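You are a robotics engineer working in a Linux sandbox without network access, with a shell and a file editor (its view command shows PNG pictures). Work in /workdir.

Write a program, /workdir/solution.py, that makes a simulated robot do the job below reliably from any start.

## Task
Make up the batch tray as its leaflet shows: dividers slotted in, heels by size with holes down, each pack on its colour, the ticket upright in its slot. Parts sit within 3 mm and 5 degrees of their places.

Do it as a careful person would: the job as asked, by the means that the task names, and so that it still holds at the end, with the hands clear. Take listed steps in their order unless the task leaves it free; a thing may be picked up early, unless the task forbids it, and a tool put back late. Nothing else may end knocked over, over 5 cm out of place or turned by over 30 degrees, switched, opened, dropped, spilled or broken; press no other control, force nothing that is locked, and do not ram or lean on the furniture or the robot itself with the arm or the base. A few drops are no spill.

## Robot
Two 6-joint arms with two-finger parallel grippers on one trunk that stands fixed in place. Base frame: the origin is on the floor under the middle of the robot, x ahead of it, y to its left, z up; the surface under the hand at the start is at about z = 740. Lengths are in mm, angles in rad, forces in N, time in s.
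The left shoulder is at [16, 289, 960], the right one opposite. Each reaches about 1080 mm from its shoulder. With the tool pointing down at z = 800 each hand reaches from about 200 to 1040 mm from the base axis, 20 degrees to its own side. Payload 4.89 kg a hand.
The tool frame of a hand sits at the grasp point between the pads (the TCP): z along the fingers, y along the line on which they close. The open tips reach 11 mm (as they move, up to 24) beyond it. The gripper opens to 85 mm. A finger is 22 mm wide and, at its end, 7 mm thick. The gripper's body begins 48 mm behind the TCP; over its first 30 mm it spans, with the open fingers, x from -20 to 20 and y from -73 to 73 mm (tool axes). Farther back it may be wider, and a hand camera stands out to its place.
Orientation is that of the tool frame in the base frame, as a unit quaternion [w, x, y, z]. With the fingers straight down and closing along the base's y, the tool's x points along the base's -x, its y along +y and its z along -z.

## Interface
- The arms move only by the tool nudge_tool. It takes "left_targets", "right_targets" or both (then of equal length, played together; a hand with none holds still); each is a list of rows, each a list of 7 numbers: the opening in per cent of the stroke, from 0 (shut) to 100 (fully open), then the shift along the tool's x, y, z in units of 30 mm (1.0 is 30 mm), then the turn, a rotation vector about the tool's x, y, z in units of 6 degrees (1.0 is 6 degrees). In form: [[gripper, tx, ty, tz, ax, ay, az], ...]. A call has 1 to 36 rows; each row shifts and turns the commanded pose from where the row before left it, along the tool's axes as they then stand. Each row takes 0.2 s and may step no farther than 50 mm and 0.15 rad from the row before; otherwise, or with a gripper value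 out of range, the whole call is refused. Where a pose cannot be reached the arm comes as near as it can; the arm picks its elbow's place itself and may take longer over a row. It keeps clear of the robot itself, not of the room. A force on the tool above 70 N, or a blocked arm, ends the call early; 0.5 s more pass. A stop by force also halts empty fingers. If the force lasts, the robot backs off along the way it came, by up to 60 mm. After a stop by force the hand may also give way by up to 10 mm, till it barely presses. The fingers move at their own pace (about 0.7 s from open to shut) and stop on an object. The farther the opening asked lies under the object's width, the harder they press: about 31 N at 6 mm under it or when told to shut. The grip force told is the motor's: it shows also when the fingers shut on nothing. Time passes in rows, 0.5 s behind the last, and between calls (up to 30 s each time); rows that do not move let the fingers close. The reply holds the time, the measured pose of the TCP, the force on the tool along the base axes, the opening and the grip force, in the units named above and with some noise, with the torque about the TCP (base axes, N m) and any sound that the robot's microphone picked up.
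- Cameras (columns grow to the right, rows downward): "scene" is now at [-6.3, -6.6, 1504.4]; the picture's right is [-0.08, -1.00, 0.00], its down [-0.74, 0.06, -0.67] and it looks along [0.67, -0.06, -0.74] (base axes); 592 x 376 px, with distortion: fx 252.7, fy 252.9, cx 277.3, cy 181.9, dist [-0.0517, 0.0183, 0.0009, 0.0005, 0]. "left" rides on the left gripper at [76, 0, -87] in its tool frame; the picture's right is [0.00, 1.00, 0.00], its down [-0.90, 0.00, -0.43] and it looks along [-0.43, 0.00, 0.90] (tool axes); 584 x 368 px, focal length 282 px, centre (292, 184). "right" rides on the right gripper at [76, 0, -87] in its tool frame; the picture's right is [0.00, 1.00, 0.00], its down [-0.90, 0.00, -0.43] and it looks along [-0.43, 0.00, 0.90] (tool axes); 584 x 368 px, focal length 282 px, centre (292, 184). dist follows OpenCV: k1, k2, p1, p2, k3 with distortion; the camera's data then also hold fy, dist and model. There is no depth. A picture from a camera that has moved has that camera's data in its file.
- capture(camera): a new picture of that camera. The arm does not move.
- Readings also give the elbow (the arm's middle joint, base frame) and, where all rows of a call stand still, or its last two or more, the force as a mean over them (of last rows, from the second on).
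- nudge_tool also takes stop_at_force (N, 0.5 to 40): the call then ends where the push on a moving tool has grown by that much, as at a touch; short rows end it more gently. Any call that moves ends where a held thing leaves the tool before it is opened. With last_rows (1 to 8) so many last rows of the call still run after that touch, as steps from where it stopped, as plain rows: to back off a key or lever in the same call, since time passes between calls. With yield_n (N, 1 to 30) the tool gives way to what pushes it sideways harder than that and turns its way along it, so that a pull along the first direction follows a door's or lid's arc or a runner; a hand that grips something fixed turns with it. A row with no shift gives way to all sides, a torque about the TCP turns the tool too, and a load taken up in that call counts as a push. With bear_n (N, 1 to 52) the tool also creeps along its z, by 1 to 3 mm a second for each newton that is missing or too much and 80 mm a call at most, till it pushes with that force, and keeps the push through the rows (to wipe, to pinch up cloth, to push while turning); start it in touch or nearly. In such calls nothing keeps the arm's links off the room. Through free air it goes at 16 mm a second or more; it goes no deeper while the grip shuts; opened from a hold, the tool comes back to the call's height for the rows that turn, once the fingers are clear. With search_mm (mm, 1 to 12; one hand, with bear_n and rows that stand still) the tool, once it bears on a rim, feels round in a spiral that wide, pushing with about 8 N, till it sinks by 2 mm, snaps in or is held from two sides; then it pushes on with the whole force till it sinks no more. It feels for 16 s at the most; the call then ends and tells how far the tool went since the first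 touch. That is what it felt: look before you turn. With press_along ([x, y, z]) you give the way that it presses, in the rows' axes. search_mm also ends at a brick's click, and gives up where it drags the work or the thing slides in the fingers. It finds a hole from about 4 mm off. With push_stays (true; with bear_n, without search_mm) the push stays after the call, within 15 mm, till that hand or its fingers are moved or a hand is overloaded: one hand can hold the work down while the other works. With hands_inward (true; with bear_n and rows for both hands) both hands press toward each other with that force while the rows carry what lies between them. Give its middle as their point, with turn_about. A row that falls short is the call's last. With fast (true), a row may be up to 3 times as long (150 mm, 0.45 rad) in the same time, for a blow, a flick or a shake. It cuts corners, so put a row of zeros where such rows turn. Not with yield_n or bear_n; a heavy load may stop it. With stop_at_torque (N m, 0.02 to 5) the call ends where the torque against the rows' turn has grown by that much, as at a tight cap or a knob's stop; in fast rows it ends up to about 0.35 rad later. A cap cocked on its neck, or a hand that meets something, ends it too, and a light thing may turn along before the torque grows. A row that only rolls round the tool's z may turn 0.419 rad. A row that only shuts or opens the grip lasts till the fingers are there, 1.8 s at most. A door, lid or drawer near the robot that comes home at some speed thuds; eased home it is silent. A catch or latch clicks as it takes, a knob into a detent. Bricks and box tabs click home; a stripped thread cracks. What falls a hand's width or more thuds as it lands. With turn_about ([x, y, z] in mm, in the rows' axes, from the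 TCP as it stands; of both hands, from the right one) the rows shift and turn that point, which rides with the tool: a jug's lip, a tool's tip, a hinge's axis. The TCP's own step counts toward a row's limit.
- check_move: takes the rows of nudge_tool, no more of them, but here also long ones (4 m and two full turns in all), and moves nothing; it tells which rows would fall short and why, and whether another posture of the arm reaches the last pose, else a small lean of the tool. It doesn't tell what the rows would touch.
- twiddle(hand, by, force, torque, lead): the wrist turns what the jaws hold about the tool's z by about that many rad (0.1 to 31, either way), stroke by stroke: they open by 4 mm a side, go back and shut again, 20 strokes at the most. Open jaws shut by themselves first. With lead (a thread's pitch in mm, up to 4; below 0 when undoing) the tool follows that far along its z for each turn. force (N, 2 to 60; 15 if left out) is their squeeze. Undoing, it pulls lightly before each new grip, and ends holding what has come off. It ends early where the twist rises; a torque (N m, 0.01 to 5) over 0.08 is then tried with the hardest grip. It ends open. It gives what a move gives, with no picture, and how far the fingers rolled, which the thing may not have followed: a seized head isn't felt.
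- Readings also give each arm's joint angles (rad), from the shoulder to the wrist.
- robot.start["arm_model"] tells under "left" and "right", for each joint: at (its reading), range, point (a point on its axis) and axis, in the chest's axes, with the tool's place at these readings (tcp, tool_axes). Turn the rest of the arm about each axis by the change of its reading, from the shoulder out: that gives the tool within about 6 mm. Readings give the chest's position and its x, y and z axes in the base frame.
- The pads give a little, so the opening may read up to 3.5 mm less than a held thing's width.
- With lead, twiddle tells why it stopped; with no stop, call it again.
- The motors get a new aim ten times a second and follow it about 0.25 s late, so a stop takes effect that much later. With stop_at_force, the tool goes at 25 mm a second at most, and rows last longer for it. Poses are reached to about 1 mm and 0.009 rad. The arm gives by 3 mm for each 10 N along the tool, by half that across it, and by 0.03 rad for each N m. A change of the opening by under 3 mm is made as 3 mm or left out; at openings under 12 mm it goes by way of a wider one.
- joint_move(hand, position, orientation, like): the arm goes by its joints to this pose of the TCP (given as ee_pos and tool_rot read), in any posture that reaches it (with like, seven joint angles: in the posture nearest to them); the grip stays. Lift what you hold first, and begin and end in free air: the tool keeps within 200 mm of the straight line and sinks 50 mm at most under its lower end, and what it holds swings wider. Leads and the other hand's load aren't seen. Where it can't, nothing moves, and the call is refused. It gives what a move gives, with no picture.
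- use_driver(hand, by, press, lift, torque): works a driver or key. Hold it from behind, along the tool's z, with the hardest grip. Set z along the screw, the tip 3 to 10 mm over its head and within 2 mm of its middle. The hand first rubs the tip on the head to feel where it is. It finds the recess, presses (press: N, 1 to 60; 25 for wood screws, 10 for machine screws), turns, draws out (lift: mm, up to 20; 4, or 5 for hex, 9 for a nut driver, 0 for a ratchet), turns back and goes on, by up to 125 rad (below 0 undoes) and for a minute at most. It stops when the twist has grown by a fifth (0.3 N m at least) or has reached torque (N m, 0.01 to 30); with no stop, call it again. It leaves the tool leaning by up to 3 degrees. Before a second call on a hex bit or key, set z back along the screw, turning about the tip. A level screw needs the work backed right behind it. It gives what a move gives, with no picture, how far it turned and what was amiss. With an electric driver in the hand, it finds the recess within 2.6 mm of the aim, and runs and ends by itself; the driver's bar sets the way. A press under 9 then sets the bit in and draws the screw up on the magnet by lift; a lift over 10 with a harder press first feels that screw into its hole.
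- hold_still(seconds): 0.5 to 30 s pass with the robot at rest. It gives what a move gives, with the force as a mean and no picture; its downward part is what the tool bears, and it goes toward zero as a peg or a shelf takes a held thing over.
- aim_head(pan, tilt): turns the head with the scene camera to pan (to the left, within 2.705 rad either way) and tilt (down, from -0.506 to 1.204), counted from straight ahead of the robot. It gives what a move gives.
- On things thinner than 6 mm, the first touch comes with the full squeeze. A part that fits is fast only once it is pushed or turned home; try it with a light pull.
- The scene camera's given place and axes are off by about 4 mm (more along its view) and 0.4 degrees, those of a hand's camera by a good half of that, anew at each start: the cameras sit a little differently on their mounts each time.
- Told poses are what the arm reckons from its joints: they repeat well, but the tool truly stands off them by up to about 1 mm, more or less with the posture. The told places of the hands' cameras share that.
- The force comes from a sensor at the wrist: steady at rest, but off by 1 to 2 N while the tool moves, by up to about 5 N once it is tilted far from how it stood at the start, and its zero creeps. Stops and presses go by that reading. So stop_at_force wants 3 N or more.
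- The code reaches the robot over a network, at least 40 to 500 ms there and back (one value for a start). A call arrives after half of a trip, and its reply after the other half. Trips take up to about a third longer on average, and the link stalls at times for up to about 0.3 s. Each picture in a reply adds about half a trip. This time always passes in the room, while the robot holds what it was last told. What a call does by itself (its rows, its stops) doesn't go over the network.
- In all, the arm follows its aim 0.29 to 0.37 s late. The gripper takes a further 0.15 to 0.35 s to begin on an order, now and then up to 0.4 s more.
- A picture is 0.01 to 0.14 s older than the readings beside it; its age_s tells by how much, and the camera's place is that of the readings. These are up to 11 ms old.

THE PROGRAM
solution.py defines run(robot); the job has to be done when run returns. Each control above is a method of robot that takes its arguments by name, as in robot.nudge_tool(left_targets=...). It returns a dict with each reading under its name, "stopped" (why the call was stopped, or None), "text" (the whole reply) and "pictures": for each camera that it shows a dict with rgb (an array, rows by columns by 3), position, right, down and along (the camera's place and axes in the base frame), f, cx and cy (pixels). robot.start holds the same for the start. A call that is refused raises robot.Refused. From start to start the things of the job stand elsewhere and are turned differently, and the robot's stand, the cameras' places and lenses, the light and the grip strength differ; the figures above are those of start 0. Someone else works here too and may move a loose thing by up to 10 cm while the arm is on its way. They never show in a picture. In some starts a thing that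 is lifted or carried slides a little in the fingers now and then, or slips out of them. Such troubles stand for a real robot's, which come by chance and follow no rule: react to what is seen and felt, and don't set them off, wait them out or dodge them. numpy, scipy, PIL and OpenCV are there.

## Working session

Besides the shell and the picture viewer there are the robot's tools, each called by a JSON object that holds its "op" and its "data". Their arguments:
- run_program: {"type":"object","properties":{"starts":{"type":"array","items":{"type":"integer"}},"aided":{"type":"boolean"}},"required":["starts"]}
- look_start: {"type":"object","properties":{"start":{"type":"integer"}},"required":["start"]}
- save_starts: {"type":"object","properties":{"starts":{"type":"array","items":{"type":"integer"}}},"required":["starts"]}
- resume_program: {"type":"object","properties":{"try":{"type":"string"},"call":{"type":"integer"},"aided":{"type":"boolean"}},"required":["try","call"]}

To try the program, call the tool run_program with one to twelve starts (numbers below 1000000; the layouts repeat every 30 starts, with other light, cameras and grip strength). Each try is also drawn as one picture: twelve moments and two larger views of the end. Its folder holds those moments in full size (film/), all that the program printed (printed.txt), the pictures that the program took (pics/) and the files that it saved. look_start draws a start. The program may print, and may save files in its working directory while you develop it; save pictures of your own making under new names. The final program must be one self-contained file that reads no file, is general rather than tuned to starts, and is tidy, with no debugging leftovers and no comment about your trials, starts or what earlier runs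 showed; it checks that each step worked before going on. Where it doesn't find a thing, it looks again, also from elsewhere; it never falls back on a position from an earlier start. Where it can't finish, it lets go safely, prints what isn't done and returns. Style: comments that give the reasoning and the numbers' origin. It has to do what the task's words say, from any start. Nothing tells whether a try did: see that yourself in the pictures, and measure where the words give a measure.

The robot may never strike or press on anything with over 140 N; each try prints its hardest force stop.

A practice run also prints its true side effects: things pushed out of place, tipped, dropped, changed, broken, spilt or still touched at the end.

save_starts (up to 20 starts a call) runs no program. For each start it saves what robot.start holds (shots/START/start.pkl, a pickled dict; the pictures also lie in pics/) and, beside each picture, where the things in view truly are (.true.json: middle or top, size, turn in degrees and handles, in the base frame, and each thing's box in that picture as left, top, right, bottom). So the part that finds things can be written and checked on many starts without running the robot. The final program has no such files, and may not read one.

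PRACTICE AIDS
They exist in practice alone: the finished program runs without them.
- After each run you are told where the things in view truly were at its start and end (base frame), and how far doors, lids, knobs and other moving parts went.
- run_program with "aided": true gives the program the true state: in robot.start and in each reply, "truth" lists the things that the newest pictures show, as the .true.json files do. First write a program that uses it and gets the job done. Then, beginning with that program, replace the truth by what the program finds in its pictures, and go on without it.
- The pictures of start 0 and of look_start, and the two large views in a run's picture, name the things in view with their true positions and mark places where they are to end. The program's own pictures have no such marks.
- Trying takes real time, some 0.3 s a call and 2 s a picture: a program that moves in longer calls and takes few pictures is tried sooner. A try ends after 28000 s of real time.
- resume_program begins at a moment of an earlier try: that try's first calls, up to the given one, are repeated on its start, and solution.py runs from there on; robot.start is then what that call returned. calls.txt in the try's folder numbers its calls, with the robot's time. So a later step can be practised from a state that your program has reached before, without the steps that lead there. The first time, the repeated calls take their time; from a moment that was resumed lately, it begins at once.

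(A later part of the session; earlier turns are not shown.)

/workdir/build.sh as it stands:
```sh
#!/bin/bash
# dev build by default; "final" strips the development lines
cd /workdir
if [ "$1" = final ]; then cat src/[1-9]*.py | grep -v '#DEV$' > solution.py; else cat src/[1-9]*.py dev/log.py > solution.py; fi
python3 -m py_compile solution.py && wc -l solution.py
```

{"op": "run_program", "data": {"starts": [3040,3041,3042,3043,3044,3045,3046,3047,3048,3049]}}

```text
start 3040: the program ran to its end; ended at 595 s after 295 calls; force stops 0; side effects: none; picture: runs/066_start3040/film.png
truly, at the start (base frame, mm): wooden batch tray middle [707.0, -60.0, 754.0], turned -90.0 degrees; small bare heel middle [662.0, -510.0, 748.0], turned 43.0 degrees; small bare heel middle [716.0, 385.0, 748.0], turned -166.0 degrees; banded pack of grey covers middle [533.0, -215.0, 751.0], turned -91.0 degrees; medium bare heel middle [627.0, 329.0, 749.0], turned -57.0 degrees; medium bare heel middle [567.0, -395.0, 749.0], turned 11.0 degrees; banded pack of white covers middle [917.0, -323.0, 751.0], turned -37.0 degrees; large bare heel middle [853.0, -454.0, 751.0], turned 22.0 degrees; large bare heel middle [772.0, 300.0, 751.0], turned 0.0 degrees; banded pack of red covers middle [691.0, -325.0, 751.0], turned 113.0 degrees; long divider middle [748.0, 234.0, 757.0], turned 4.0 degrees; short divider middle [752.0, 174.0, 757.0], turned 4.0 degrees; long divider middle [750.0, 204.0, 757.0], turned 4.0 degrees; short divider middle [755.0, 144.0, 757.0], turned 4.0 degrees; yellow batch ticket middle [881.0, 37.0, 775.0], turned -105.0 degrees; divider rack middle [751.0, 189.0, 747.0], turned -86.0 degrees
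truly, at the end (base frame, mm): wooden batch tray middle [707.0, -60.0, 754.0], turned -90.0 degrees; small bare heel middle [621.0, -24.0, 754.0], turned -90.0 degrees; small bare heel middle [620.0, 59.0, 754.0], turned -90.0 degrees; banded pack of grey covers middle [622.0, -143.0, 757.0], turned -90.0 degrees; medium bare heel middle [699.0, 60.0, 756.0], turned -88.0 degrees; medium bare heel middle [699.0, -23.0, 756.0], turned -90.0 degrees; banded pack of white covers middle [699.0, -142.0, 757.0], turned -90.0 degrees; large bare heel middle [777.0, -22.0, 757.0], turned -89.0 degrees; large bare heel middle [777.0, 60.0, 757.0], turned -89.0 degrees; banded pack of red covers middle [778.0, -140.0, 757.0], turned -90.0 degrees; long divider middle [738.0, -60.0, 757.0], turned -90.0 degrees; short divider middle [699.0, 18.0, 757.0], turned 0.0 degrees; long divider middle [661.0, -60.0, 757.0], turned -90.0 degrees; short divider middle [700.0, -64.0, 757.0], turned 0.0 degrees; yellow batch ticket middle [832.0, -140.0, 779.0], turned -90.0 degrees; feed plate middle [660.0, -610.0, 761.0], turned 0.0 degrees
The tray is made up, and every part was seen in its place.

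start 3041: the program ran to its end; ended at 775 s after 349 calls; force stops 0; side effects: none; picture: runs/066_start3041/film.png
truly, at the start (base frame, mm): wooden batch tray middle [644.0, 65.0, 754.0], turned -90.0 degrees; small bare heel middle [518.0, -321.0, 748.0], turned -115.0 degrees; small bare heel middle [807.0, 414.0, 748.0], turned 22.0 degrees; banded pack of grey covers middle [553.0, -193.0, 751.0], turned 38.0 degrees; medium bare heel middle [573.0, 463.0, 749.0], turned 12.0 degrees; medium bare heel middle [524.0, -418.0, 749.0], turned -53.0 degrees; banded pack of white covers middle [870.0, -255.0, 751.0], turned 103.0 degrees; large bare heel middle [807.0, -398.0, 751.0], turned 40.0 degrees; large bare heel middle [666.0, 448.0, 751.0], turned 40.0 degrees; banded pack of red covers middle [713.0, -210.0, 751.0], turned -77.0 degrees; long divider middle [655.0, 350.0, 757.0], turned 0.0 degrees; short divider middle [655.0, 290.0, 757.0], turned 0.0 degrees; long divider middle [655.0, 320.0, 757.0], turned 0.0 degrees; short divider middle [655.0, 260.0, 757.0], turned 0.0 degrees; yellow batch ticket middle [826.0, 112.0, 775.0], turned -74.0 degrees; divider rack middle [655.0, 305.0, 747.0], turned -90.0 degrees
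truly, at the end (base frame, mm): wooden batch tray middle [642.0, 66.0, 754.0], turned -89.0 degrees; small bare heel middle [558.0, 102.0, 754.0], turned -90.0 degrees; small bare heel middle [556.0, 183.0, 754.0], turned -89.0 degrees; banded pack of grey covers middle [559.0, -18.0, 757.0], turned -88.0 degrees; medium bare heel middle [634.0, 185.0, 756.0], turned -90.0 degrees; medium bare heel middle [633.0, 103.0, 756.0], turned -89.0 degrees; banded pack of white covers middle [635.0, -17.0, 757.0], turned -87.0 degrees; large bare heel middle [712.0, 104.0, 757.0], turned -88.0 degrees; large bare heel middle [711.0, 185.0, 757.0], turned -89.0 degrees; banded pack of red covers middle [714.0, -13.0, 757.0], turned -91.0 degrees; long divider middle [674.0, 66.0, 757.0], turned -89.0 degrees; short divider middle [634.0, 144.0, 757.0], turned 1.0 degrees; long divider middle [595.0, 65.0, 757.0], turned -89.0 degrees; short divider middle [635.0, 62.0, 757.0], turned 1.0 degrees; yellow batch ticket middle [768.0, -15.0, 779.0], turned -89.0 degrees; star nut middle [513.0, -650.0, 749.0], turned -90.0 degrees
The ticket did not go in.
The tray is made up, and every part was seen in its place.

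start 3042: the program ran to its end; ended at 1381 s after 577 calls; force stops 0; side effects: none; picture: runs/066_start3042/film.png
truly, at the start (base frame, mm): wooden batch tray middle [692.0, 11.0, 754.0], turned -89.0 degrees; small bare heel middle [551.0, -490.0, 748.0], turned -26.0 degrees; small bare heel middle [867.0, 407.0, 748.0], turned -167.0 degrees; banded pack of grey covers middle [577.0, -370.0, 751.0], turned -94.0 degrees; medium bare heel middle [579.0, 417.0, 749.0], turned -51.0 degrees; medium bare heel middle [671.0, -474.0, 749.0], turned -143.0 degrees; banded pack of white covers middle [752.0, -200.0, 751.0], turned -179.0 degrees; large bare heel middle [802.0, -429.0, 751.0], turned 24.0 degrees; large bare heel middle [672.0, 420.0, 751.0], turned -49.0 degrees; banded pack of red covers middle [682.0, -322.0, 751.0], turned -70.0 degrees; long divider middle [697.0, 313.0, 757.0], turned 2.0 degrees; short divider middle [699.0, 253.0, 757.0], turned 2.0 degrees; long divider middle [698.0, 283.0, 757.0], turned 2.0 degrees; short divider middle [700.0, 223.0, 757.0], turned 2.0 degrees; yellow batch ticket middle [864.0, 165.0, 775.0], turned -86.0 degrees; divider rack middle [698.0, 268.0, 747.0], turned -88.0 degrees
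truly, at the end (base frame, mm): wooden batch tray middle [690.0, 15.0, 754.0], turned -89.0 degrees; small bare heel middle [605.0, 51.0, 754.0], turned -90.0 degrees; small bare heel middle [603.0, 133.0, 754.0], turned -89.0 degrees; banded pack of grey covers middle [605.0, -68.0, 757.0], turned -89.0 degrees; medium bare heel middle [682.0, 133.0, 756.0], turned -90.0 degrees; medium bare heel middle [682.0, 51.0, 756.0], turned -90.0 degrees; banded pack of white covers middle [685.0, -68.0, 757.0], turned -90.0 degrees; large bare heel middle [761.0, 53.0, 757.0], turned -89.0 degrees; large bare heel middle [760.0, 134.0, 757.0], turned -90.0 degrees; banded pack of red covers middle [762.0, -66.0, 757.0], turned -90.0 degrees; long divider middle [644.0, 14.0, 757.0], turned -89.0 degrees; short divider middle [682.0, 92.0, 757.0], turned 1.0 degrees; long divider middle [722.0, 15.0, 757.0], turned -89.0 degrees; short divider middle [683.0, 10.0, 757.0], turned -179.0 degrees; yellow batch ticket middle [815.0, -66.0, 780.0], turned -89.0 degrees; feed plate middle [660.0, -560.0, 761.0], turned 0.0 degrees
Trying again, as the part has left the fingers.
Trying again, as there is no way to take the long divider.
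The long divider did not go in.
Trying again, as the fingers did not get hold of the long divider.
Trying again, as the fingers did not get hold of the long divider.
The long divider did not go in.
Trying again, as the fingers did not get hold of the long divider.
The long divider did not go in.
The long divider did not go in.
Trying again, as the fingers did not get hold of the long divider.
Trying again, as the part has left the fingers.
Trying again, as the fingers did not get hold of the long divider.
The long divider did not go in.
Trying again, as the short divider is not where it should be.
Trying again, as the short divider is not where it should be.
Trying again, as the part has left the fingers.
The short divider did not go in.
The tray is made up, and every part was seen in its place.

start 3043: the program ran to its end; ended at 536 s after 259 calls; force stops 0; side effects: none; picture: runs/066_start3043/film.png
truly, at the start (base frame, mm): wooden batch tray middle [633.0, -43.0, 754.0], turned -94.0 degrees; small bare heel middle [586.0, -506.0, 748.0], turned 161.0 degrees; small bare heel middle [705.0, 340.0, 748.0], turned -87.0 degrees; banded pack of grey covers middle [545.0, -312.0, 751.0], turned -98.0 degrees; medium bare heel middle [500.0, 307.0, 749.0], turned 118.0 degrees; medium bare heel middle [704.0, -500.0, 749.0], turned -140.0 degrees; banded pack of white covers middle [883.0, -317.0, 751.0], turned 149.0 degrees; large bare heel middle [831.0, -424.0, 751.0], turned 22.0 degrees; large bare heel middle [593.0, 311.0, 751.0], turned -157.0 degrees; banded pack of red covers middle [667.0, -343.0, 751.0], turned -106.0 degrees; long divider middle [655.0, 250.0, 757.0], turned 0.0 degrees; short divider middle [655.0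, 190.0, 757.0], turned 0.0 degrees; long divider middle [655.0, 220.0, 757.0], turned 0.0 degrees; short divider middle [655.0, 160.0, 757.0], turned 0.0 degrees; yellow batch ticket middle [824.0, 11.0, 775.0], turned -87.0 degrees; divider rack middle [655.0, 205.0, 747.0], turned -90.0 degrees
truly, at the end (base frame, mm): wooden batch tray middle [632.0, -41.0, 754.0], turned -93.0 degrees; small bare heel middle [550.0, 1.0, 754.0], turned -93.0 degrees; small bare heel middle [555.0, 84.0, 754.0], turned -94.0 degrees; banded pack of grey covers middle [542.0, -118.0, 757.0], turned -93.0 degrees; medium bare heel middle [633.0, 77.0, 756.0], turned -93.0 degrees; medium bare heel middle [626.0, -4.0, 756.0], turned -93.0 degrees; banded pack of white covers middle [621.0, -122.0, 757.0], turned -94.0 degrees; large bare heel middle [705.0, -9.0, 757.0], turned -94.0 degrees; large bare heel middle [710.0, 74.0, 757.0], turned -92.0 degrees; banded pack of red covers middle [699.0, -127.0, 757.0], turned -94.0 degrees; long divider middle [664.0, -43.0, 757.0], turned -93.0 degrees; short divider middle [630.0, 38.0, 757.0], turned -4.0 degrees; long divider middle [587.0, -38.0, 757.0], turned -93.0 degrees; short divider middle [625.0, -45.0, 757.0], turned -3.0 degrees; yellow batch ticket middle [753.0, -131.0, 779.0], turned -93.0 degrees; address label middle [703.0, 485.0, 815.0], turned -90.0 degrees
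The tray is made up, and every part was seen in its place.

start 3044: the program ran to its end; ended at 647 s after 302 calls; force stops 0; side effects: none; picture: runs/066_start3044/film.png
truly, at the start (base frame, mm): wooden batch tray middle [639.0, 44.0, 754.0], turned -89.0 degrees; small bare heel middle [506.0, -213.0, 748.0], turned -112.0 degrees; small bare heel middle [739.0, 471.0, 748.0], turned 69.0 degrees; banded pack of grey covers middle [830.0, -181.0, 751.0], turned 95.0 degrees; medium bare heel middle [520.0, 493.0, 749.0], turned 78.0 degrees; medium bare heel middle [585.0, -368.0, 749.0], turned -160.0 degrees; banded pack of white covers middle [734.0, -259.0, 751.0], turned -94.0 degrees; large bare heel middle [800.0, -379.0, 751.0], turned 170.0 degrees; large bare heel middle [646.0, 476.0, 751.0], turned -17.0 degrees; banded pack of red covers middle [620.0, -218.0, 751.0], turned -133.0 degrees; long divider middle [724.0, 361.0, 757.0], turned 6.0 degrees; short divider middle [730.0, 302.0, 757.0], turned 6.0 degrees; long divider middle [727.0, 332.0, 757.0], turned 6.0 degrees; short divider middle [733.0, 272.0, 757.0], turned 6.0 degrees; yellow batch ticket middle [855.0, 53.0, 775.0], turned -68.0 degrees; bridge bar middle [770.0, -475.0, 745.0], turned -88.0 degrees
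truly, at the end (base frame, mm): wooden batch tray middle [639.0, 45.0, 754.0], turned -89.0 degrees; small bare heel middle [553.0, 81.0, 754.0], turned -89.0 degrees; small bare heel middle [550.0, 162.0, 754.0], turned -88.0 degrees; banded pack of grey covers middle [555.0, -40.0, 757.0], turned -89.0 degrees; medium bare heel middle [628.0, 163.0, 756.0], turned -91.0 degrees; medium bare heel middle [630.0, 82.0, 756.0], turned -88.0 degrees; banded pack of white covers middle [634.0, -38.0, 757.0], turned -89.0 degrees; large bare heel middle [706.0, 166.0, 757.0], turned -89.0 degrees; large bare heel middle [709.0, 84.0, 757.0], turned -88.0 degrees; banded pack of red covers middle [711.0, -34.0, 757.0], turned -89.0 degrees; long divider middle [670.0, 46.0, 757.0], turned -89.0 degrees; short divider middle [629.0, 123.0, 757.0], turned 2.0 degrees; long divider middle [592.0, 44.0, 757.0], turned -89.0 degrees; short divider middle [632.0, 41.0, 757.0], turned 1.0 degrees; yellow batch ticket middle [766.0, -34.0, 780.0], turned -89.0 degrees; star nut middle [513.0, -650.0, 749.0], turned -90.0 degrees
Trying again, as the part has left the fingers.
The tray is made up, and every part was seen in its place.

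start 3045: the program ran to its end; ended at 584 s after 277 calls; force stops 0; side effects: none; picture: runs/066_start3045/film.png
truly, at the start (base frame, mm): wooden batch tray middle [717.0, -66.0, 754.0], turned -80.0 degrees; small bare heel middle [604.0, -464.0, 748.0], turned 86.0 degrees; small bare heel middle [925.0, 359.0, 748.0], turned 95.0 degrees; banded pack of grey covers middle [665.0, -379.0, 751.0], turned 177.0 degrees; medium bare heel middle [605.0, 241.0, 749.0], turned 89.0 degrees; medium bare heel middle [677.0, -513.0, 749.0], turned -49.0 degrees; banded pack of white covers middle [1006.0, -334.0, 751.0], turned -30.0 degrees; large bare heel middle [863.0, -510.0, 751.0], turned -104.0 degrees; large bare heel middle [718.0, 403.0, 751.0], turned 147.0 degrees; banded pack of red covers middle [801.0, -374.0, 751.0], turned 67.0 degrees; long divider middle [816.0, 242.0, 757.0], turned -2.0 degrees; short divider middle [814.0, 182.0, 757.0], turned -2.0 degrees; long divider middle [815.0, 212.0, 757.0], turned -2.0 degrees; short divider middle [813.0, 152.0, 757.0], turned -2.0 degrees; yellow batch ticket middle [929.0, 5.0, 775.0], turned -88.0 degrees; feed plate middle [710.0, -610.0, 761.0], turned 0.0 degrees
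truly, at the end (base frame, mm): wooden batch tray middle [715.0, -66.0, 754.0], turned -79.0 degrees; small bare heel middle [624.0, -46.0, 754.0], turned -79.0 degrees; small bare heel middle [610.0, 35.0, 754.0], turned -80.0 degrees; banded pack of grey covers middle [646.0, -163.0, 757.0], turned -80.0 degrees; medium bare heel middle [686.0, 49.0, 756.0], turned -80.0 degrees; medium bare heel middle [701.0, -31.0, 756.0], turned -79.0 degrees; banded pack of white covers middle [722.0, -147.0, 757.0], turned -79.0 degrees; large bare heel middle [763.0, 63.0, 757.0], turned -79.0 degrees; large bare heel middle [777.0, -17.0, 757.0], turned -81.0 degrees; banded pack of red covers middle [800.0, -133.0, 757.0], turned -80.0 degrees; long divider middle [746.0, -61.0, 757.0], turned -79.0 degrees; short divider middle [694.0, 9.0, 757.0], turned 11.0 degrees; long divider middle [670.0, -75.0, 757.0], turned -79.0 degrees; short divider middle [709.0, -72.0, 757.0], turned 11.0 degrees; yellow batch ticket middle [853.0, -124.0, 779.0], turned -79.0 degrees; feed plate middle [710.0, -610.0, 761.0], turned 0.0 degrees
The tray is made up, and every part was seen in its place.

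start 3046: the program ran to its end; ended at 618 s after 251 calls; force stops 0; side effects: none; picture: runs/066_start3046/film.png
truly, at the start (base frame, mm): wooden batch tray middle [698.0, -10.0, 754.0], turned -88.0 degrees; small bare heel middle [603.0, -430.0, 748.0], turned 54.0 degrees; small bare heel middle [717.0, 412.0, 748.0], turned 2.0 degrees; banded pack of grey covers middle [578.0, -296.0, 751.0], turned -120.0 degrees; medium bare heel middle [566.0, 418.0, 749.0], turned -113.0 degrees; medium bare heel middle [797.0, -364.0, 749.0], turned -45.0 degrees; banded pack of white covers middle [843.0, -264.0, 751.0], turned -158.0 degrees; large bare heel middle [900.0, -369.0, 751.0], turned 73.0 degrees; large bare heel middle [671.0, 488.0, 751.0], turned -113.0 degrees; banded pack of red covers middle [698.0, -301.0, 751.0], turned -82.0 degrees; long divider middle [749.0, 300.0, 757.0], turned 5.0 degrees; short divider middle [754.0, 240.0, 757.0], turned 5.0 degrees; long divider middle [751.0, 270.0, 757.0], turned 5.0 degrees; short divider middle [756.0, 210.0, 757.0], turned 5.0 degrees; yellow batch ticket middle [885.0, 55.0, 775.0], turned -81.0 degrees; divider rack middle [752.0, 255.0, 747.0], turned -85.0 degrees
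truly, at the end (base frame, mm): wooden batch tray middle [697.0, -8.0, 754.0], turned -88.0 degrees; small bare heel middle [610.0, 25.0, 754.0], turned -87.0 degrees; small bare heel middle [608.0, 107.0, 754.0], turned -88.0 degrees; banded pack of grey covers middle [614.0, -94.0, 757.0], turned -88.0 degrees; medium bare heel middle [687.0, 109.0, 756.0], turned -85.0 degrees; medium bare heel middle [689.0, 27.0, 756.0], turned -88.0 degrees; banded pack of white covers middle [693.0, -91.0, 757.0], turned -88.0 degrees; large bare heel middle [767.0, 30.0, 757.0], turned -90.0 degrees; large bare heel middle [763.0, 114.0, 757.0], turned -87.0 degrees; banded pack of red covers middle [770.0, -88.0, 757.0], turned -88.0 degrees; long divider middle [729.0, -7.0, 757.0], turned -88.0 degrees; short divider middle [687.0, 69.0, 757.0], turned 2.0 degrees; long divider middle [652.0, -10.0, 757.0], turned -88.0 degrees; short divider middle [690.0, -12.0, 757.0], turned 2.0 degrees; yellow batch ticket middle [825.0, -86.0, 779.0], turned -88.0 degrees; feed plate middle [660.0, -560.0, 761.0], turned 0.0 degrees
The tray is made up, and every part was seen in its place.

start 3047: the program ran to its end; ended at 846 s after 344 calls; force stops 0; side effects: none; picture: runs/066_start3047/film.png
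truly, at the start (base frame, mm): wooden batch tray middle [673.0, 78.0, 754.0], turned 1.0 degrees; small bare heel middle [639.0, -435.0, 748.0], turned 94.0 degrees; small bare heel middle [876.0, 414.0, 748.0], turned -65.0 degrees; banded pack of grey covers middle [570.0, -260.0, 751.0], turned -19.0 degrees; medium bare heel middle [542.0, 484.0, 749.0], turned 146.0 degrees; medium bare heel middle [693.0, -363.0, 749.0], turned 23.0 degrees; banded pack of white covers middle [905.0, -179.0, 751.0], turned -163.0 degrees; large bare heel middle [864.0, -314.0, 751.0], turned -72.0 degrees; large bare heel middle [669.0, 478.0, 751.0], turned -141.0 degrees; banded pack of red covers middle [704.0, -154.0, 751.0], turned -74.0 degrees; long divider middle [688.0, 341.0, 757.0], turned -2.0 degrees; short divider middle [686.0, 281.0, 757.0], turned -2.0 degrees; long divider middle [687.0, 311.0, 757.0], turned -2.0 degrees; short divider middle [686.0, 251.0, 757.0], turned -2.0 degrees; yellow batch ticket middle [880.0, 140.0, 775.0], turned -90.0 degrees; feed plate middle [660.0, -510.0, 761.0], turned 0.0 degrees
truly, at the end (base frame, mm): wooden batch tray middle [671.0, 78.0, 754.0], turned 1.0 degrees; small bare heel middle [555.0, -9.0, 754.0], turned 1.0 degrees; small bare heel middle [636.0, -8.0, 754.0], turned 2.0 degrees; banded pack of grey covers middle [756.0, -7.0, 757.0], turned 2.0 degrees; medium bare heel middle [553.0, 68.0, 756.0], turned 1.0 degrees; medium bare heel middle [635.0, 70.0, 756.0], turned 1.0 degrees; banded pack of white covers middle [754.0, 73.0, 757.0], turned 1.0 degrees; large bare heel middle [633.0, 148.0, 757.0], turned 1.0 degrees; large bare heel middle [551.0, 146.0, 757.0], turned 2.0 degrees; banded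 pack of red covers middle [752.0, 152.0, 757.0], turned 1.0 degrees; long divider middle [670.0, 110.0, 757.0], turned 1.0 degrees; short divider middle [594.0, 69.0, 757.0], turned 92.0 degrees; long divider middle [673.0, 32.0, 757.0], turned 1.0 degrees; short divider middle [675.0, 71.0, 757.0], turned 91.0 degrees; yellow batch ticket middle [751.0, 206.0, 779.0], turned 1.0 degrees; star nut middle [563.0, -650.0, 749.0], turned -90.0 degrees
The tray is made up, and every part was seen in its place.

start 3048: the program ran to its end; ended at 617 s after 268 calls; force stops 0; side effects: none; picture: runs/066_start3048/film.png
truly, at the start (base frame, mm): wooden batch tray middle [697.0, -7.0, 754.0], turned -90.0 degrees; small bare heel middle [701.0, -356.0, 748.0], turned 88.0 degrees; small bare heel middle [780.0, 410.0, 748.0], turned -174.0 degrees; banded pack of grey covers middle [607.0, -261.0, 751.0], turned 23.0 degrees; medium bare heel middle [597.0, 439.0, 749.0], turned -140.0 degrees; medium bare heel middle [715.0, -456.0, 749.0], turned 150.0 degrees; banded pack of white covers middle [778.0, -271.0, 751.0], turned -104.0 degrees; large bare heel middle [941.0, -396.0, 751.0], turned 111.0 degrees; large bare heel middle [689.0, 432.0, 751.0], turned -156.0 degrees; banded pack of red covers middle [968.0, -244.0, 751.0], turned 69.0 degrees; long divider middle [712.0, 347.0, 757.0], turned -2.0 degrees; short divider middle [710.0, 287.0, 757.0], turned -2.0 degrees; long divider middle [711.0, 317.0, 757.0], turned -2.0 degrees; short divider middle [708.0, 257.0, 757.0], turned -2.0 degrees; yellow batch ticket middle [885.0, 73.0, 775.0], turned -89.0 degrees; feed plate middle [660.0, -560.0, 761.0], turned 0.0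 degrees
truly, at the end (base frame, mm): wooden batch tray middle [697.0, -6.0, 754.0], turned -89.0 degrees; small bare heel middle [611.0, 30.0, 754.0], turned -89.0 degrees; small bare heel middle [610.0, 112.0, 754.0], turned -89.0 degrees; banded pack of grey covers middle [611.0, -89.0, 757.0], turned -90.0 degrees; medium bare heel middle [688.0, 112.0, 756.0], turned -88.0 degrees; medium bare heel middle [690.0, 31.0, 756.0], turned -89.0 degrees; banded pack of white covers middle [690.0, -89.0, 757.0], turned -90.0 degrees; large bare heel middle [767.0, 32.0, 757.0], turned -89.0 degrees; large bare heel middle [766.0, 114.0, 757.0], turned -90.0 degrees; banded pack of red covers middle [767.0, -87.0, 757.0], turned -90.0 degrees; long divider middle [729.0, -6.0, 757.0], turned -89.0 degrees; short divider middle [689.0, 72.0, 757.0], turned 1.0 degrees; long divider middle [650.0, -7.0, 757.0], turned -89.0 degrees; short divider middle [690.0, -10.0, 757.0], turned 1.0 degrees; yellow batch ticket middle [822.0, -86.0, 779.0], turned -89.0 degrees; feed plate middle [660.0, -560.0, 761.0], turned 0.0 degrees
The tray is made up, and every part was seen in its place.

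start 3049: the program ran to its end; ended at 796 s after 319 calls; force stops 0; side effects: none; picture: runs/066_start3049/film.png
truly, at the start (base frame, mm): wooden batch tray middle [778.0, 46.0, 754.0], turned -100.0 degrees; small bare heel middle [684.0, -342.0, 748.0], turned 15.0 degrees; small bare heel middle [1005.0, 426.0, 748.0], turned 47.0 degrees; banded pack of grey covers middle [753.0, -228.0, 751.0], turned -8.0 degrees; medium bare heel middle [676.0, 467.0, 749.0], turned -99.0 degrees; medium bare heel middle [824.0, -322.0, 749.0], turned 74.0 degrees; banded pack of white covers middle [989.0, -33.0, 751.0], turned -94.0 degrees; large bare heel middle [898.0, -210.0, 751.0], turned 66.0 degrees; large bare heel middle [756.0, 439.0, 751.0], turned -157.0 degrees; banded pack of red covers middle [959.0, -346.0, 751.0], turned 7.0 degrees; long divider middle [805.0, 350.0, 757.0], turned 0.0 degrees; short divider middle [805.0, 290.0, 757.0], turned 0.0 degrees; long divider middle [805.0, 320.0, 757.0], turned 0.0 degrees; short divider middle [805.0, 260.0, 757.0], turned 0.0 degrees; yellow batch ticket middle [992.0, 174.0, 775.0], turned -100.0 degrees; divider rack middle [805.0, 305.0, 747.0], turned -90.0 degrees
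truly, at the end (base frame, mm): wooden batch tray middle [777.0, 48.0, 754.0], turned -100.0 degrees; small bare heel middle [700.0, 99.0, 754.0], turned -100.0 degrees; small bare heel middle [714.0, 181.0, 754.0], turned -100.0 degrees; banded pack of grey covers middle [678.0, -19.0, 757.0], turned -100.0 degrees; medium bare heel middle [791.0, 166.0, 756.0], turned -100.0 degrees; medium bare heel middle [776.0, 85.0, 756.0], turned -99.0 degrees; banded pack of white covers middle [756.0, -32.0, 757.0], turned -99.0 degrees; large bare heel middle [852.0, 72.0, 757.0], turned -101.0 degrees; large bare heel middle [867.0, 152.0, 757.0], turned -101.0 degrees; banded pack of red covers middle [832.0, -44.0, 757.0], turned -101.0 degrees; long divider middle [809.0, 42.0, 757.0], turned -100.0 degrees; short divider middle [784.0, 126.0, 757.0], turned -10.0 degrees; long divider middle [731.0, 56.0, 757.0], turned -100.0 degrees; short divider middle [770.0, 45.0, 757.0], turned -10.0 degrees; yellow batch ticket middle [886.0, -54.0, 779.0], turned -100.0 degrees; star nut middle [663.0, -650.0, 749.0], turned -90.0 degrees
The ticket did not go in.
The tray is made up, and every part was seen in its place.
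```

```bash
cd /workdir && cat > dev/r066.txt <<'EOF'
3040 707 -60 -90, 621 -24 -90, 620 59 -90, 622 -143 -90, 699 60 -88, 699 -23 -90, 699 -142 -90, 777 -22 -89, 777 60 -89, 778 -140 -90, 738 -60 -90, 699 18 0, 661 -60 -90, 700 -64 0, 832 -140 -90
3041 642 66 -89, 558 102 -90, 556 183 -89, 559 -18 -88, 634 185 -90, 633 103 -89, 635 -17 -87, 712 104 -88, 711 185 -89, 714 -13 -91, 674 66 -89, 634 144 1, 595 65 -89, 635 62 1, 768 -15 -89
3042 690 15 -89, 605 51 -90, 603 133 -89, 605 -68 -89, 682 133 -90, 682 51 -90, 685 -68 -90, 761 53 -89, 760 134 -90, 762 -66 -90, 644 14 -89, 682 92 1, 722 15 -89, 683 10 -179, 815 -66 -89
3043 632 -41 -93, 550 1 -93, 555 84 -94, 542 -118 -93, 633 77 -93, 626 -4 -93, 621 -122 -94, 705 -9 -94, 710 74 -92, 699 -127 -94, 664 -43 -93, 630 38 -4, 587 -38 -93, 625 -45 -3, 753 -131 -93
3044 639 45 -89, 553 81 -89, 550 162 -88, 555 -40 -89, 628 163 -91, 630 82 -88, 634 -38 -89, 706 166 -89, 709 84 -88, 711 -34 -89, 670 46 -89, 629 123 2, 592 44 -89, 632 41 1, 766 -34 -89
3045 715 -66 -79, 624 -46 -79, 610 35 -80, 646 -163 -80, 686 49 -80, 701 -31 -79, 722 -147 -79, 763 63 -79, 777 -17 -81, 800 -133 -80, 746 -61 -79, 694 9 11, 670 -75 -79, 709 -72 11, 853 -124 -79
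3046 697 -8 -88, 610 25 -87, 608 107 -88, 614 -94 -88, 687 109 -85, 689 27 -88, 693 -91 -88, 767 30 -90, 763 114 -87, 770 -88 -88, 729 -7 -88, 687 69 2, 652 -10 -88, 690 -12 2, 825 -86 -88
3047 671 78 1, 555 -9 1, 636 -8 2, 756 -7 2, 553 68 1, 635 70 1, 754 73 1, 633 148 1, 551 146 2, 752 152 1, 670 110 1, 594 69 92, 673 32 1, 675 71 91, 751 206 1
3048 697 -6 -89, 611 30 -89, 610 112 -89, 611 -89 -90, 688 112 -88, 690 31 -89, 690 -89 -90, 767 32 -89, 766 114 -90, 767 -87 -90, 729 -6 -89, 689 72 1, 650 -7 -89, 690 -10 1, 822 -86 -89
3049 777 48 -100, 700 99 -100, 714 181 -100, 678 -19 -100, 791 166 -100, 776 85 -99, 756 -32 -99, 852 72 -101, 867 152 -101, 832 -44 -101, 809 42 -100, 784 126 -10, 731 56 -100, 770 45 -10, 886 -54 -100
EOF
python3 dev/score.py dev/r066.txt | head -10; ls runs/066_start3042; ls runs/066_start3042/pics | wc -l; sed -n 20,140p runs/066_start3042/calls.txt | cut -c1-150
```

```text
3040 | yaw+0.00: worst 2.0 mm (red) 2.0 deg | yaw+0.50: worst 1.7 mm (white) 1.5 deg [0.7 1.2 0.8 1.1 0.7 1.7 0.8 0.4 1.6 1.  0.3 0.4 0.1 1.2]
3041 | yaw+0.00: worst 1.8 mm (red) 2.0 deg | yaw-0.20: worst 2.0 mm (red) 2.2 deg [1.5 1.  1.2 0.7 1.5 1.5 0.5 1.  2.  0.4 0.1 1.1 0.1 0.8]
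3042 | yaw+0.00: worst 1.8 mm (T) 1.0 deg | yaw-0.40: worst 1.5 mm (white) 0.6 deg [0.4 0.8 0.9 1.  1.1 1.5 0.5 0.8 0.3 0.5 0.9 0.3 0.9 0.9]
3043 | yaw+0.00: worst 2.4 mm (s) 1.0 deg | yaw-0.50: worst 1.4 mm (m) 1.5 deg [0.6 1.2 0.4 1.4 1.3 1.1 0.6 0.6 1.2 0.1 0.8 0.9 0.5 1.3]
3044 | yaw+0.00: worst 2.1 mm (m) 2.0 deg | yaw+0.50: worst 1.6 mm (red) 2.5 deg [1.2 1.  1.4 1.2 1.1 0.9 0.9 0.2 1.6 1.  1.  1.  0.2 0.3]
3045 | yaw+0.00: worst 2.0 mm (white) 2.0 deg | yaw-0.40: worst 1.5 mm (white) 1.6 deg [1.  0.6 0.9 0.7 0.3 1.5 1.  1.1 0.6 1.  0.4 0.6 0.8 0.4]
3046 | yaw+0.00: worst 2.0 mm (m) 3.0 deg | yaw+0.00: worst 2.0 mm (m) 3.0 deg [1.3 1.  1.4 2.  1.8 0.8 1.5 1.  1.  0.1 0.8 1.  0.3 0.5]
3047 | yaw+0.00: worst 2.1 mm (grey) 1.0 deg | yaw+0.35: worst 2.2 mm (grey) 0.7 deg [1.2 0.2 2.2 0.8 0.8 0.9 0.7 0.7 1.3 0.2 0.8 0.9 0.2 1.5]
3048 | yaw+0.00: worst 2.5 mm (grey) 1.0 deg | yaw-0.35: worst 1.9 mm (grey) 1.3 deg [0.6 0.7 1.9 1.1 0.4 1.3 0.6 0.7 1.9 0.4 0.1 1.1 0.1 1.1]
3049 | yaw+0.00: worst 1.5 mm (grey) 1.0 deg | yaw+0.00: worst 1.5 mm (grey) 1.0 deg [0.3 1.  1.5 0.5 0.8 0.5 1.4 1.  1.3 0.7 0.4 0.7 0.6 0.5]
calls.txt
film
film.png
pics
printed.txt
solution.py
278
20 35.8 s nudge_tool
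21 35.8 s capture
22 39.5 s nudge_tool
23 39.6 s capture
24 62.3 s nudge_tool
25 62.4 s capture
26 64.8 s nudge_tool
27 69.0 s nudge_tool
28 71.0 s nudge_tool
29 72.5 s nudge_tool
30 74.1 s nudge_tool
31 77.1 s nudge_tool
32 77.2 s capture
33 80.6 s nudge_tool
34 80.7 s capture
35 84.2 s nudge_tool
36 84.3 s capture
37 117.5 s nudge_tool
38 117.6 s capture
39 119.3 s nudge_tool
40 123.5 s nudge_tool
41 125.3 s nudge_tool
42 126.8 s nudge_tool
43 131.0 s nudge_tool
44 131.1 s capture
45 132.8 s nudge_tool
46 136.4 s nudge_tool
47 138.7 s nudge_tool
48 141.5 s nudge_tool
49 142.8 s nudge_tool
50 144.6 s nudge_tool
51 148.8 s nudge_tool
52 149.8 s nudge_tool
53 152.9 s nudge_tool
54 154.7 s nudge_tool
55 156.2 s nudge_tool
56 158.1 s nudge_tool
57 161.5 s nudge_tool
58 161.6 s capture
59 165.0 s nudge_tool
60 165.1 s capture
61 168.6 s nudge_tool
62 168.6 s capture
63 173.6 s nudge_tool
64 173.7 s capture
65 176.0 s nudge_tool
66 179.8 s nudge_tool
67 181.1 s nudge_tool
68 182.7 s nudge_tool
69 184.5 s nudge_tool
70 187.9 s nudge_tool
71 188.0 s capture
72 191.4 s nudge_tool
73 191.5 s capture
74 195.0 s nudge_tool
75 195.1 s capture
76 200.2 s nudge_tool
77 206.4 s nudge_tool
78 206.5 s capture
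79 208.1 s nudge_tool
80 211.2 s nudge_tool
81 212.6 s nudge_tool
82 213.9 s nudge_tool
83 215.1 s nudge_tool
84 221.3 s nudge_tool
85 224.9 s nudge_tool
86 225.0 s capture
87 228.4 s nudge_tool
88 228.5 s capture
89 231.9 s nudge_tool
90 232.0 s capture
91 265.3 s nudge_tool
92 265.4 s capture
93 267.8 s nudge_tool
94 272.2 s nudge_tool
95 274.1 s nudge_tool
96 275.7 s nudge_tool
97 279.9 s nudge_tool
98 280.0 s capture
99 281.7 s nudge_tool
100 285.1 s nudge_tool
101 287.5 s nudge_tool
102 289.2 s nudge_tool
103 290.8 s nudge_tool
104 292.6 s nudge_tool
105 297.0 s nudge_tool
106 298.0 s nudge_tool
107 301.1 s nudge_tool
108 302.9 s nudge_tool
109 304.4 s nudge_tool
110 306.3 s nudge_tool
111 309.7 s nudge_tool
112 309.8 s capture
113 313.2 s nudge_tool
114 313.3 s capture
115 316.7 s nudge_tool
116 316.8 s capture
117 322.1 s nudge_tool
118 322.1 s capture
119 323.8 s nudge_tool
120 326.7 s nudge_tool
121 328.0 s nudge_tool
122 329.4 s nudge_tool
123 331.3 s nudge_tool
124 335.0 s nudge_tool
125 335.1 s capture
126 338.6 s nudge_tool
127 338.7 s capture
128 342.1 s nudge_tool
129 342.2 s capture
130 347.0 s nudge_tool
131 347.1 s capture
132 348.8 s nudge_tool
133 352.9 s nudge_tool
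134 355.1 s nudge_tool
135 356.7 s nudge_tool
136 360.9 s nudge_tool
137 361.0 s capture
138 362.7 s nudge_tool
139 366.4 s nudge_tool
140 368.5 s nudge_tool
```

View /workdir/runs/066_start3042/film.png

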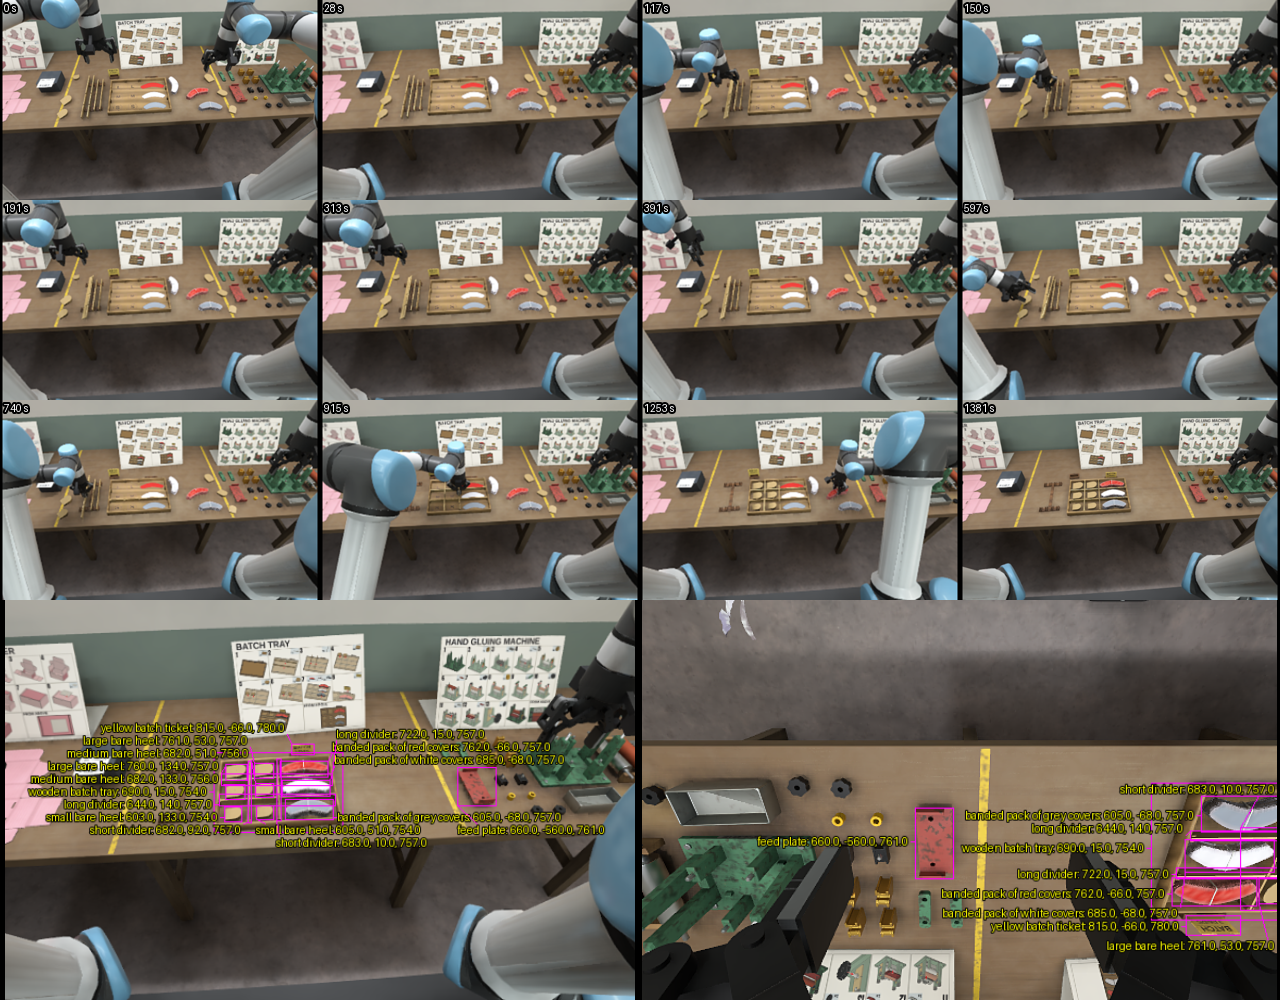

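```bash
cd /workdir && cat /tmp/grid.py; ls runs/066_start3042/pics | grep png | head -70 | tr '\n' ' '; cat dev/log.py; cat dev/d.sh dev/s.sh
```

```text
import cv2,numpy as np,sys,glob
run=sys.argv[1]; lo,hi=int(sys.argv[2]),int(sys.argv[3]); sc=float(sys.argv[4]); n=int(sys.argv[5])
fs=sorted((f for f in glob.glob(run+'/pics/*.png') if lo<=int(f.split('/')[-1].split('_')[0])<=hi),key=lambda f:int(f.split('/')[-1].split('_')[0]))
ims=[cv2.resize(cv2.imread(f),None,fx=sc,fy=sc,interpolation=cv2.INTER_AREA) for f in fs]
for f,i in zip(fs,ims): cv2.putText(i,f.split('/')[-1],(3,14),0,.5,(0,255,0),1)
while len(ims)%n: ims.append(ims[0]*0)
cv2.imwrite(sys.argv[6],np.vstack([np.hstack(ims[i:i+n]) for i in range(0,len(ims),n)]))
000_left.png 000_right.png 000_scene.png 002_left.png 003_right.png 006_left.png 007_right.png 009_left.png 010_right.png 014_right.png 017_right.png 019_right.png 023_left.png 026_left.png 028_left.png 031_left.png 040_left.png 043_left.png 045_left.png 048_left.png 055_left.png 073_left.png 075_left.png 078_left.png 080_left.png 088_left.png 091_left.png 093_left.png 097_right.png 106_left.png 108_left.png 110_left.png 113_left.png 120_left.png 135_left.png 138_left.png 140_left.png 142_left.png 150_left.png 152_left.png 154_left.png 156_left.png 163_left.png 179_left.png 181_left.png 183_left.png 185_left.png 192_left.png 207_left.png 209_left.png 211_left.png 214_left.png 221_left.png 223_left.png 225_left.png 228_left.png 235_left.png 237_left.png 239_left.png 242_left.png 249_left.png 251_left.png 253_left.png 256_left.png 272_right.png 281_right.png 284_left.png 287_left.png 289_left.png 292_left.png 
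# ---- development wrapper (not part of the solution)
import pickle as _pickle
np.set_printoptions(suppress=True, precision=2, linewidth=200)
def show(F): return np.r_[F[:3,3],np.degrees(Rotation.from_matrix(F[:3,:3]).as_rotvec())]
def showd(a,b): return offset(a,b)/[1,1,1,DEG,DEG,DEG]
_LOG=open('log.txt','w')
def log(*a): print(*a,file=_LOG,flush=True)
class _Spy:
    def __init__(s,r): s.r=r; s.start=r.start; s.Refused=r.Refused; s.n=0; s.last=r.start; s.truth=r.start.get('truth')
    def __getattr__(s,name):
        def call(**k):
            out=getattr(s.r,name)(**k); s.n+=1; s.truth=out.get('truth',s.truth)
            if name=='capture':
                h=k['camera']; log(f'  #{s.n} picture {h}')
                _pickle.dump(dict(pic={a:b for a,b in out['pictures'][h].items() if a!='rgb'},hand=h,truth=out.get('truth'),read={a:b for a,b in s.last.items() if a!='pictures'}),open(f'p{s.n:03d}.pkl','wb'))
            elif 'clock' in out:
                s.last=out
                if 'out of reach' in out['text']: log(f'  #{s.n} SHORT',[l for l in out['text'].split('\n') if 'out of reach' in l])
                if out['stopped'] or 'heard' in out['text'] or 'sound' in out['text']: log(f'  #{s.n} t={out["clock"]} stopped:',out['stopped'],[l for l in out['text'].split('\n') if 'heard' in l or 'sound' in l])
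            return out
        return call
def true_error(arms,kind,pose):
    T=arms.robot.truth
    if not T: return ''
    c=pose@frame((0,0,kind.height/2))
    L=[t for t in T if all(w in t['name'] for w in str(kind).split()) and 'stand' not in t['name']]
    if not L: return 'TRUE unseen'
    t=min(L,key=lambda t:np.linalg.norm(c[:3,3]-t['centre']))
    d=c[:3,:3].T@(t['centre']-c[:3,3])
    return 'TRUE-est %s yaw %.1f tilt %s'%(np.round(d,1),wrap(t['yaw']*DEG-yaw_of(c))/DEG,t['tilt'])
_run=run
def run(robot): _run(_Spy(robot))
def dump(job,part):
    s=job.scene; u=s.surroundings
    _pickle.dump(dict(tray=s.tray,rack=s.rack,stand=s.stand,sur=u and (u.heights,u.edge),mount=job.arms.mount,index=s.parts.index(part),
        parts=[(p.pose,p.near,p.home) for p in s.parts]),open(f's{job.arms.robot.n:03d}.pkl','wb'))
#!/bin/bash
# compact story of the drops in a run: d.sh NNN [start]
for f in /workdir/runs/$1_start${2:-*}/log.txt; do echo "== $(basename $(dirname $f))"
awk '/EMULATED|left the tool/{on=1} /DONE/{if(on)printf " DONE\n"; on=0}
 on&&/^(long|short|large|medium|small|red|white|grey|ticket)/{printf " | %s", (k==$1)?"":$1; k=$1}
 !on&&/^(long|short|large|medium|small|red|white|grey|ticket)/{k=$1; nm=$1}
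 /EMULATED/{printf "%s drop%s:", nm, $5} /left the tool/{printf " SLIP"}
 on&&/upright/{for(i=2;i<=NF;i++) if($i+0==$i){printf " u%s",$i; break}} on&&/tumbled/{printf " t%s",$2}
 on&&/found/{gsub(/[][]/," "); printf " (%s %s %s y%s t%s)",$3,$4,$5,$7,$9}
 on&&/  plan/{printf " %s-%s %s",$2,substr($3,1,1),$5} on&&/make room/{printf " ROOM"} on&&/rescue at/{printf " rescue"} on&&/  leg/{printf " leg"} on&&/  under/{printf " scoop:%s",$2}
 on&&/  look/{if($2<0.7)printf " look%s",$2} on&&/seated/{printf " seat%s",$2} on&&/  slide/{printf " slide"}
 /TROUBLE/&&!/left the fingers/{$1=""; printf " [%s]",substr($0,2,42)} /FAILED/{printf "\n%s\n",$0} /FINAL/{print}' $f | cut -c1-${3:-420}; done
#!/bin/bash
# summary without the plain one-shot successes
python3 /workdir/dev/sum.py $1 | cut -c1-${2:-240} | awk '!/^(long|short|large|medium|small|red|white|grey|ticket).*:( P-[lr] [0-9.]+\/[0-9.]+)( fall[0-9.]+ left[0-9.]+)?( \|  slide)? OK/' | grep -v '^ *$' | grep -v '>>END'
```

```bash
cd /workdir && python3 /tmp/grid.py runs/066_start3042 31 120 0.62 4 /tmp/g.png
```

```text
(no output)
```

View /tmp/g.png

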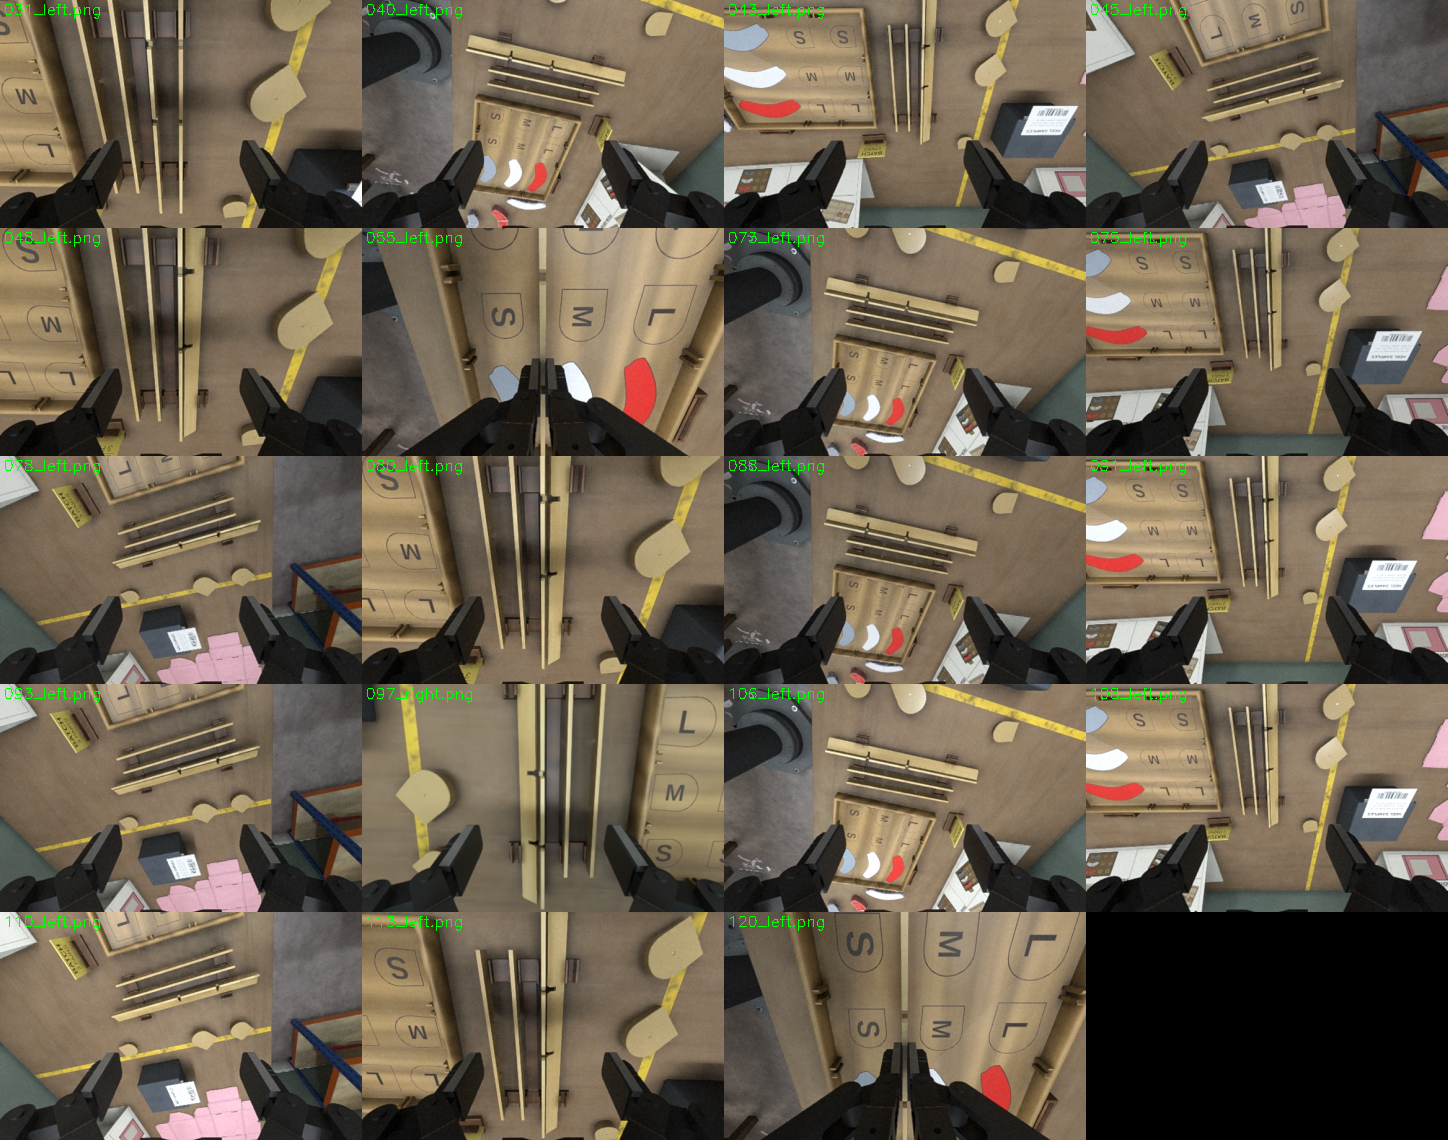

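```bash
cd /workdir && ./build.sh
```

```text
2398 solution.py
```

{"op": "run_program", "data": {"starts": [3042], "aided": true}}

```text
start 3042: the program ran to its end; ended at 442 s after 195 calls; force stops 0; side effects: bt heel20 on the floor; picture: runs/067_start3042/film.png
truly, at the start (base frame, mm): wooden batch tray middle [692.0, 11.0, 754.0], turned -89.0 degrees; small bare heel middle [551.0, -490.0, 748.0], turned -26.0 degrees; small bare heel middle [867.0, 407.0, 748.0], turned -167.0 degrees; banded pack of grey covers middle [577.0, -370.0, 751.0], turned -94.0 degrees; medium bare heel middle [579.0, 417.0, 749.0], turned -51.0 degrees; medium bare heel middle [671.0, -474.0, 749.0], turned -143.0 degrees; banded pack of white covers middle [752.0, -200.0, 751.0], turned -179.0 degrees; large bare heel middle [802.0, -429.0, 751.0], turned 24.0 degrees; large bare heel middle [672.0, 420.0, 751.0], turned -49.0 degrees; banded pack of red covers middle [682.0, -322.0, 751.0], turned -70.0 degrees; long divider middle [697.0, 313.0, 757.0], turned 2.0 degrees; short divider middle [699.0, 253.0, 757.0], turned 2.0 degrees; long divider middle [698.0, 283.0, 757.0], turned 2.0 degrees; short divider middle [700.0, 223.0, 757.0], turned 2.0 degrees; yellow batch ticket middle [864.0, 165.0, 775.0], turned -86.0 degrees; divider rack middle [698.0, 268.0, 747.0], turned -88.0 degrees
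truly, at the end (base frame, mm): wooden batch tray middle [638.0, 212.0, 754.0], turned -67.0 degrees; small bare heel middle [551.0, -490.0, 748.0], turned -26.0 degrees; small bare heel middle [867.0, 407.0, 748.0], turned -167.0 degrees; banded pack of grey covers middle [577.0, -370.0, 751.0], turned -94.0 degrees; medium bare heel middle [561.0, 458.0, 750.0], turned -62.0 degrees; medium bare heel middle [671.0, -474.0, 749.0], turned -143.0 degrees; banded pack of white covers middle [752.0, -200.0, 751.0], turned -179.0 degrees; large bare heel middle [578.0, -681.0, 6.0], turned 72.0 degrees; large bare heel middle [657.0, 349.0, 757.0], turned -68.0 degrees; banded pack of red covers middle [682.0, -322.0, 751.0], turned -70.0 degrees; long divider middle [668.0, 224.0, 757.0], turned -67.0 degrees; short divider middle [602.0, 281.0, 757.0], turned -157.0 degrees; long divider middle [596.0, 194.0, 757.0], turned -67.0 degrees; short divider middle [634.0, 206.0, 757.0], turned 23.0 degrees; yellow batch ticket middle [864.0, 165.0, 775.0], turned -86.0 degrees; divider rack middle [580.0, 430.0, 747.0], turned -67.0 degrees
The short divider did not go in.
Trying again, as the tray is no longer to be seen.
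Stopped, as the tray is no longer to be seen. Not done: large heel, medium heel, medium heel, small heel, small heel, red pack, white pack, grey pack, ticket.
```

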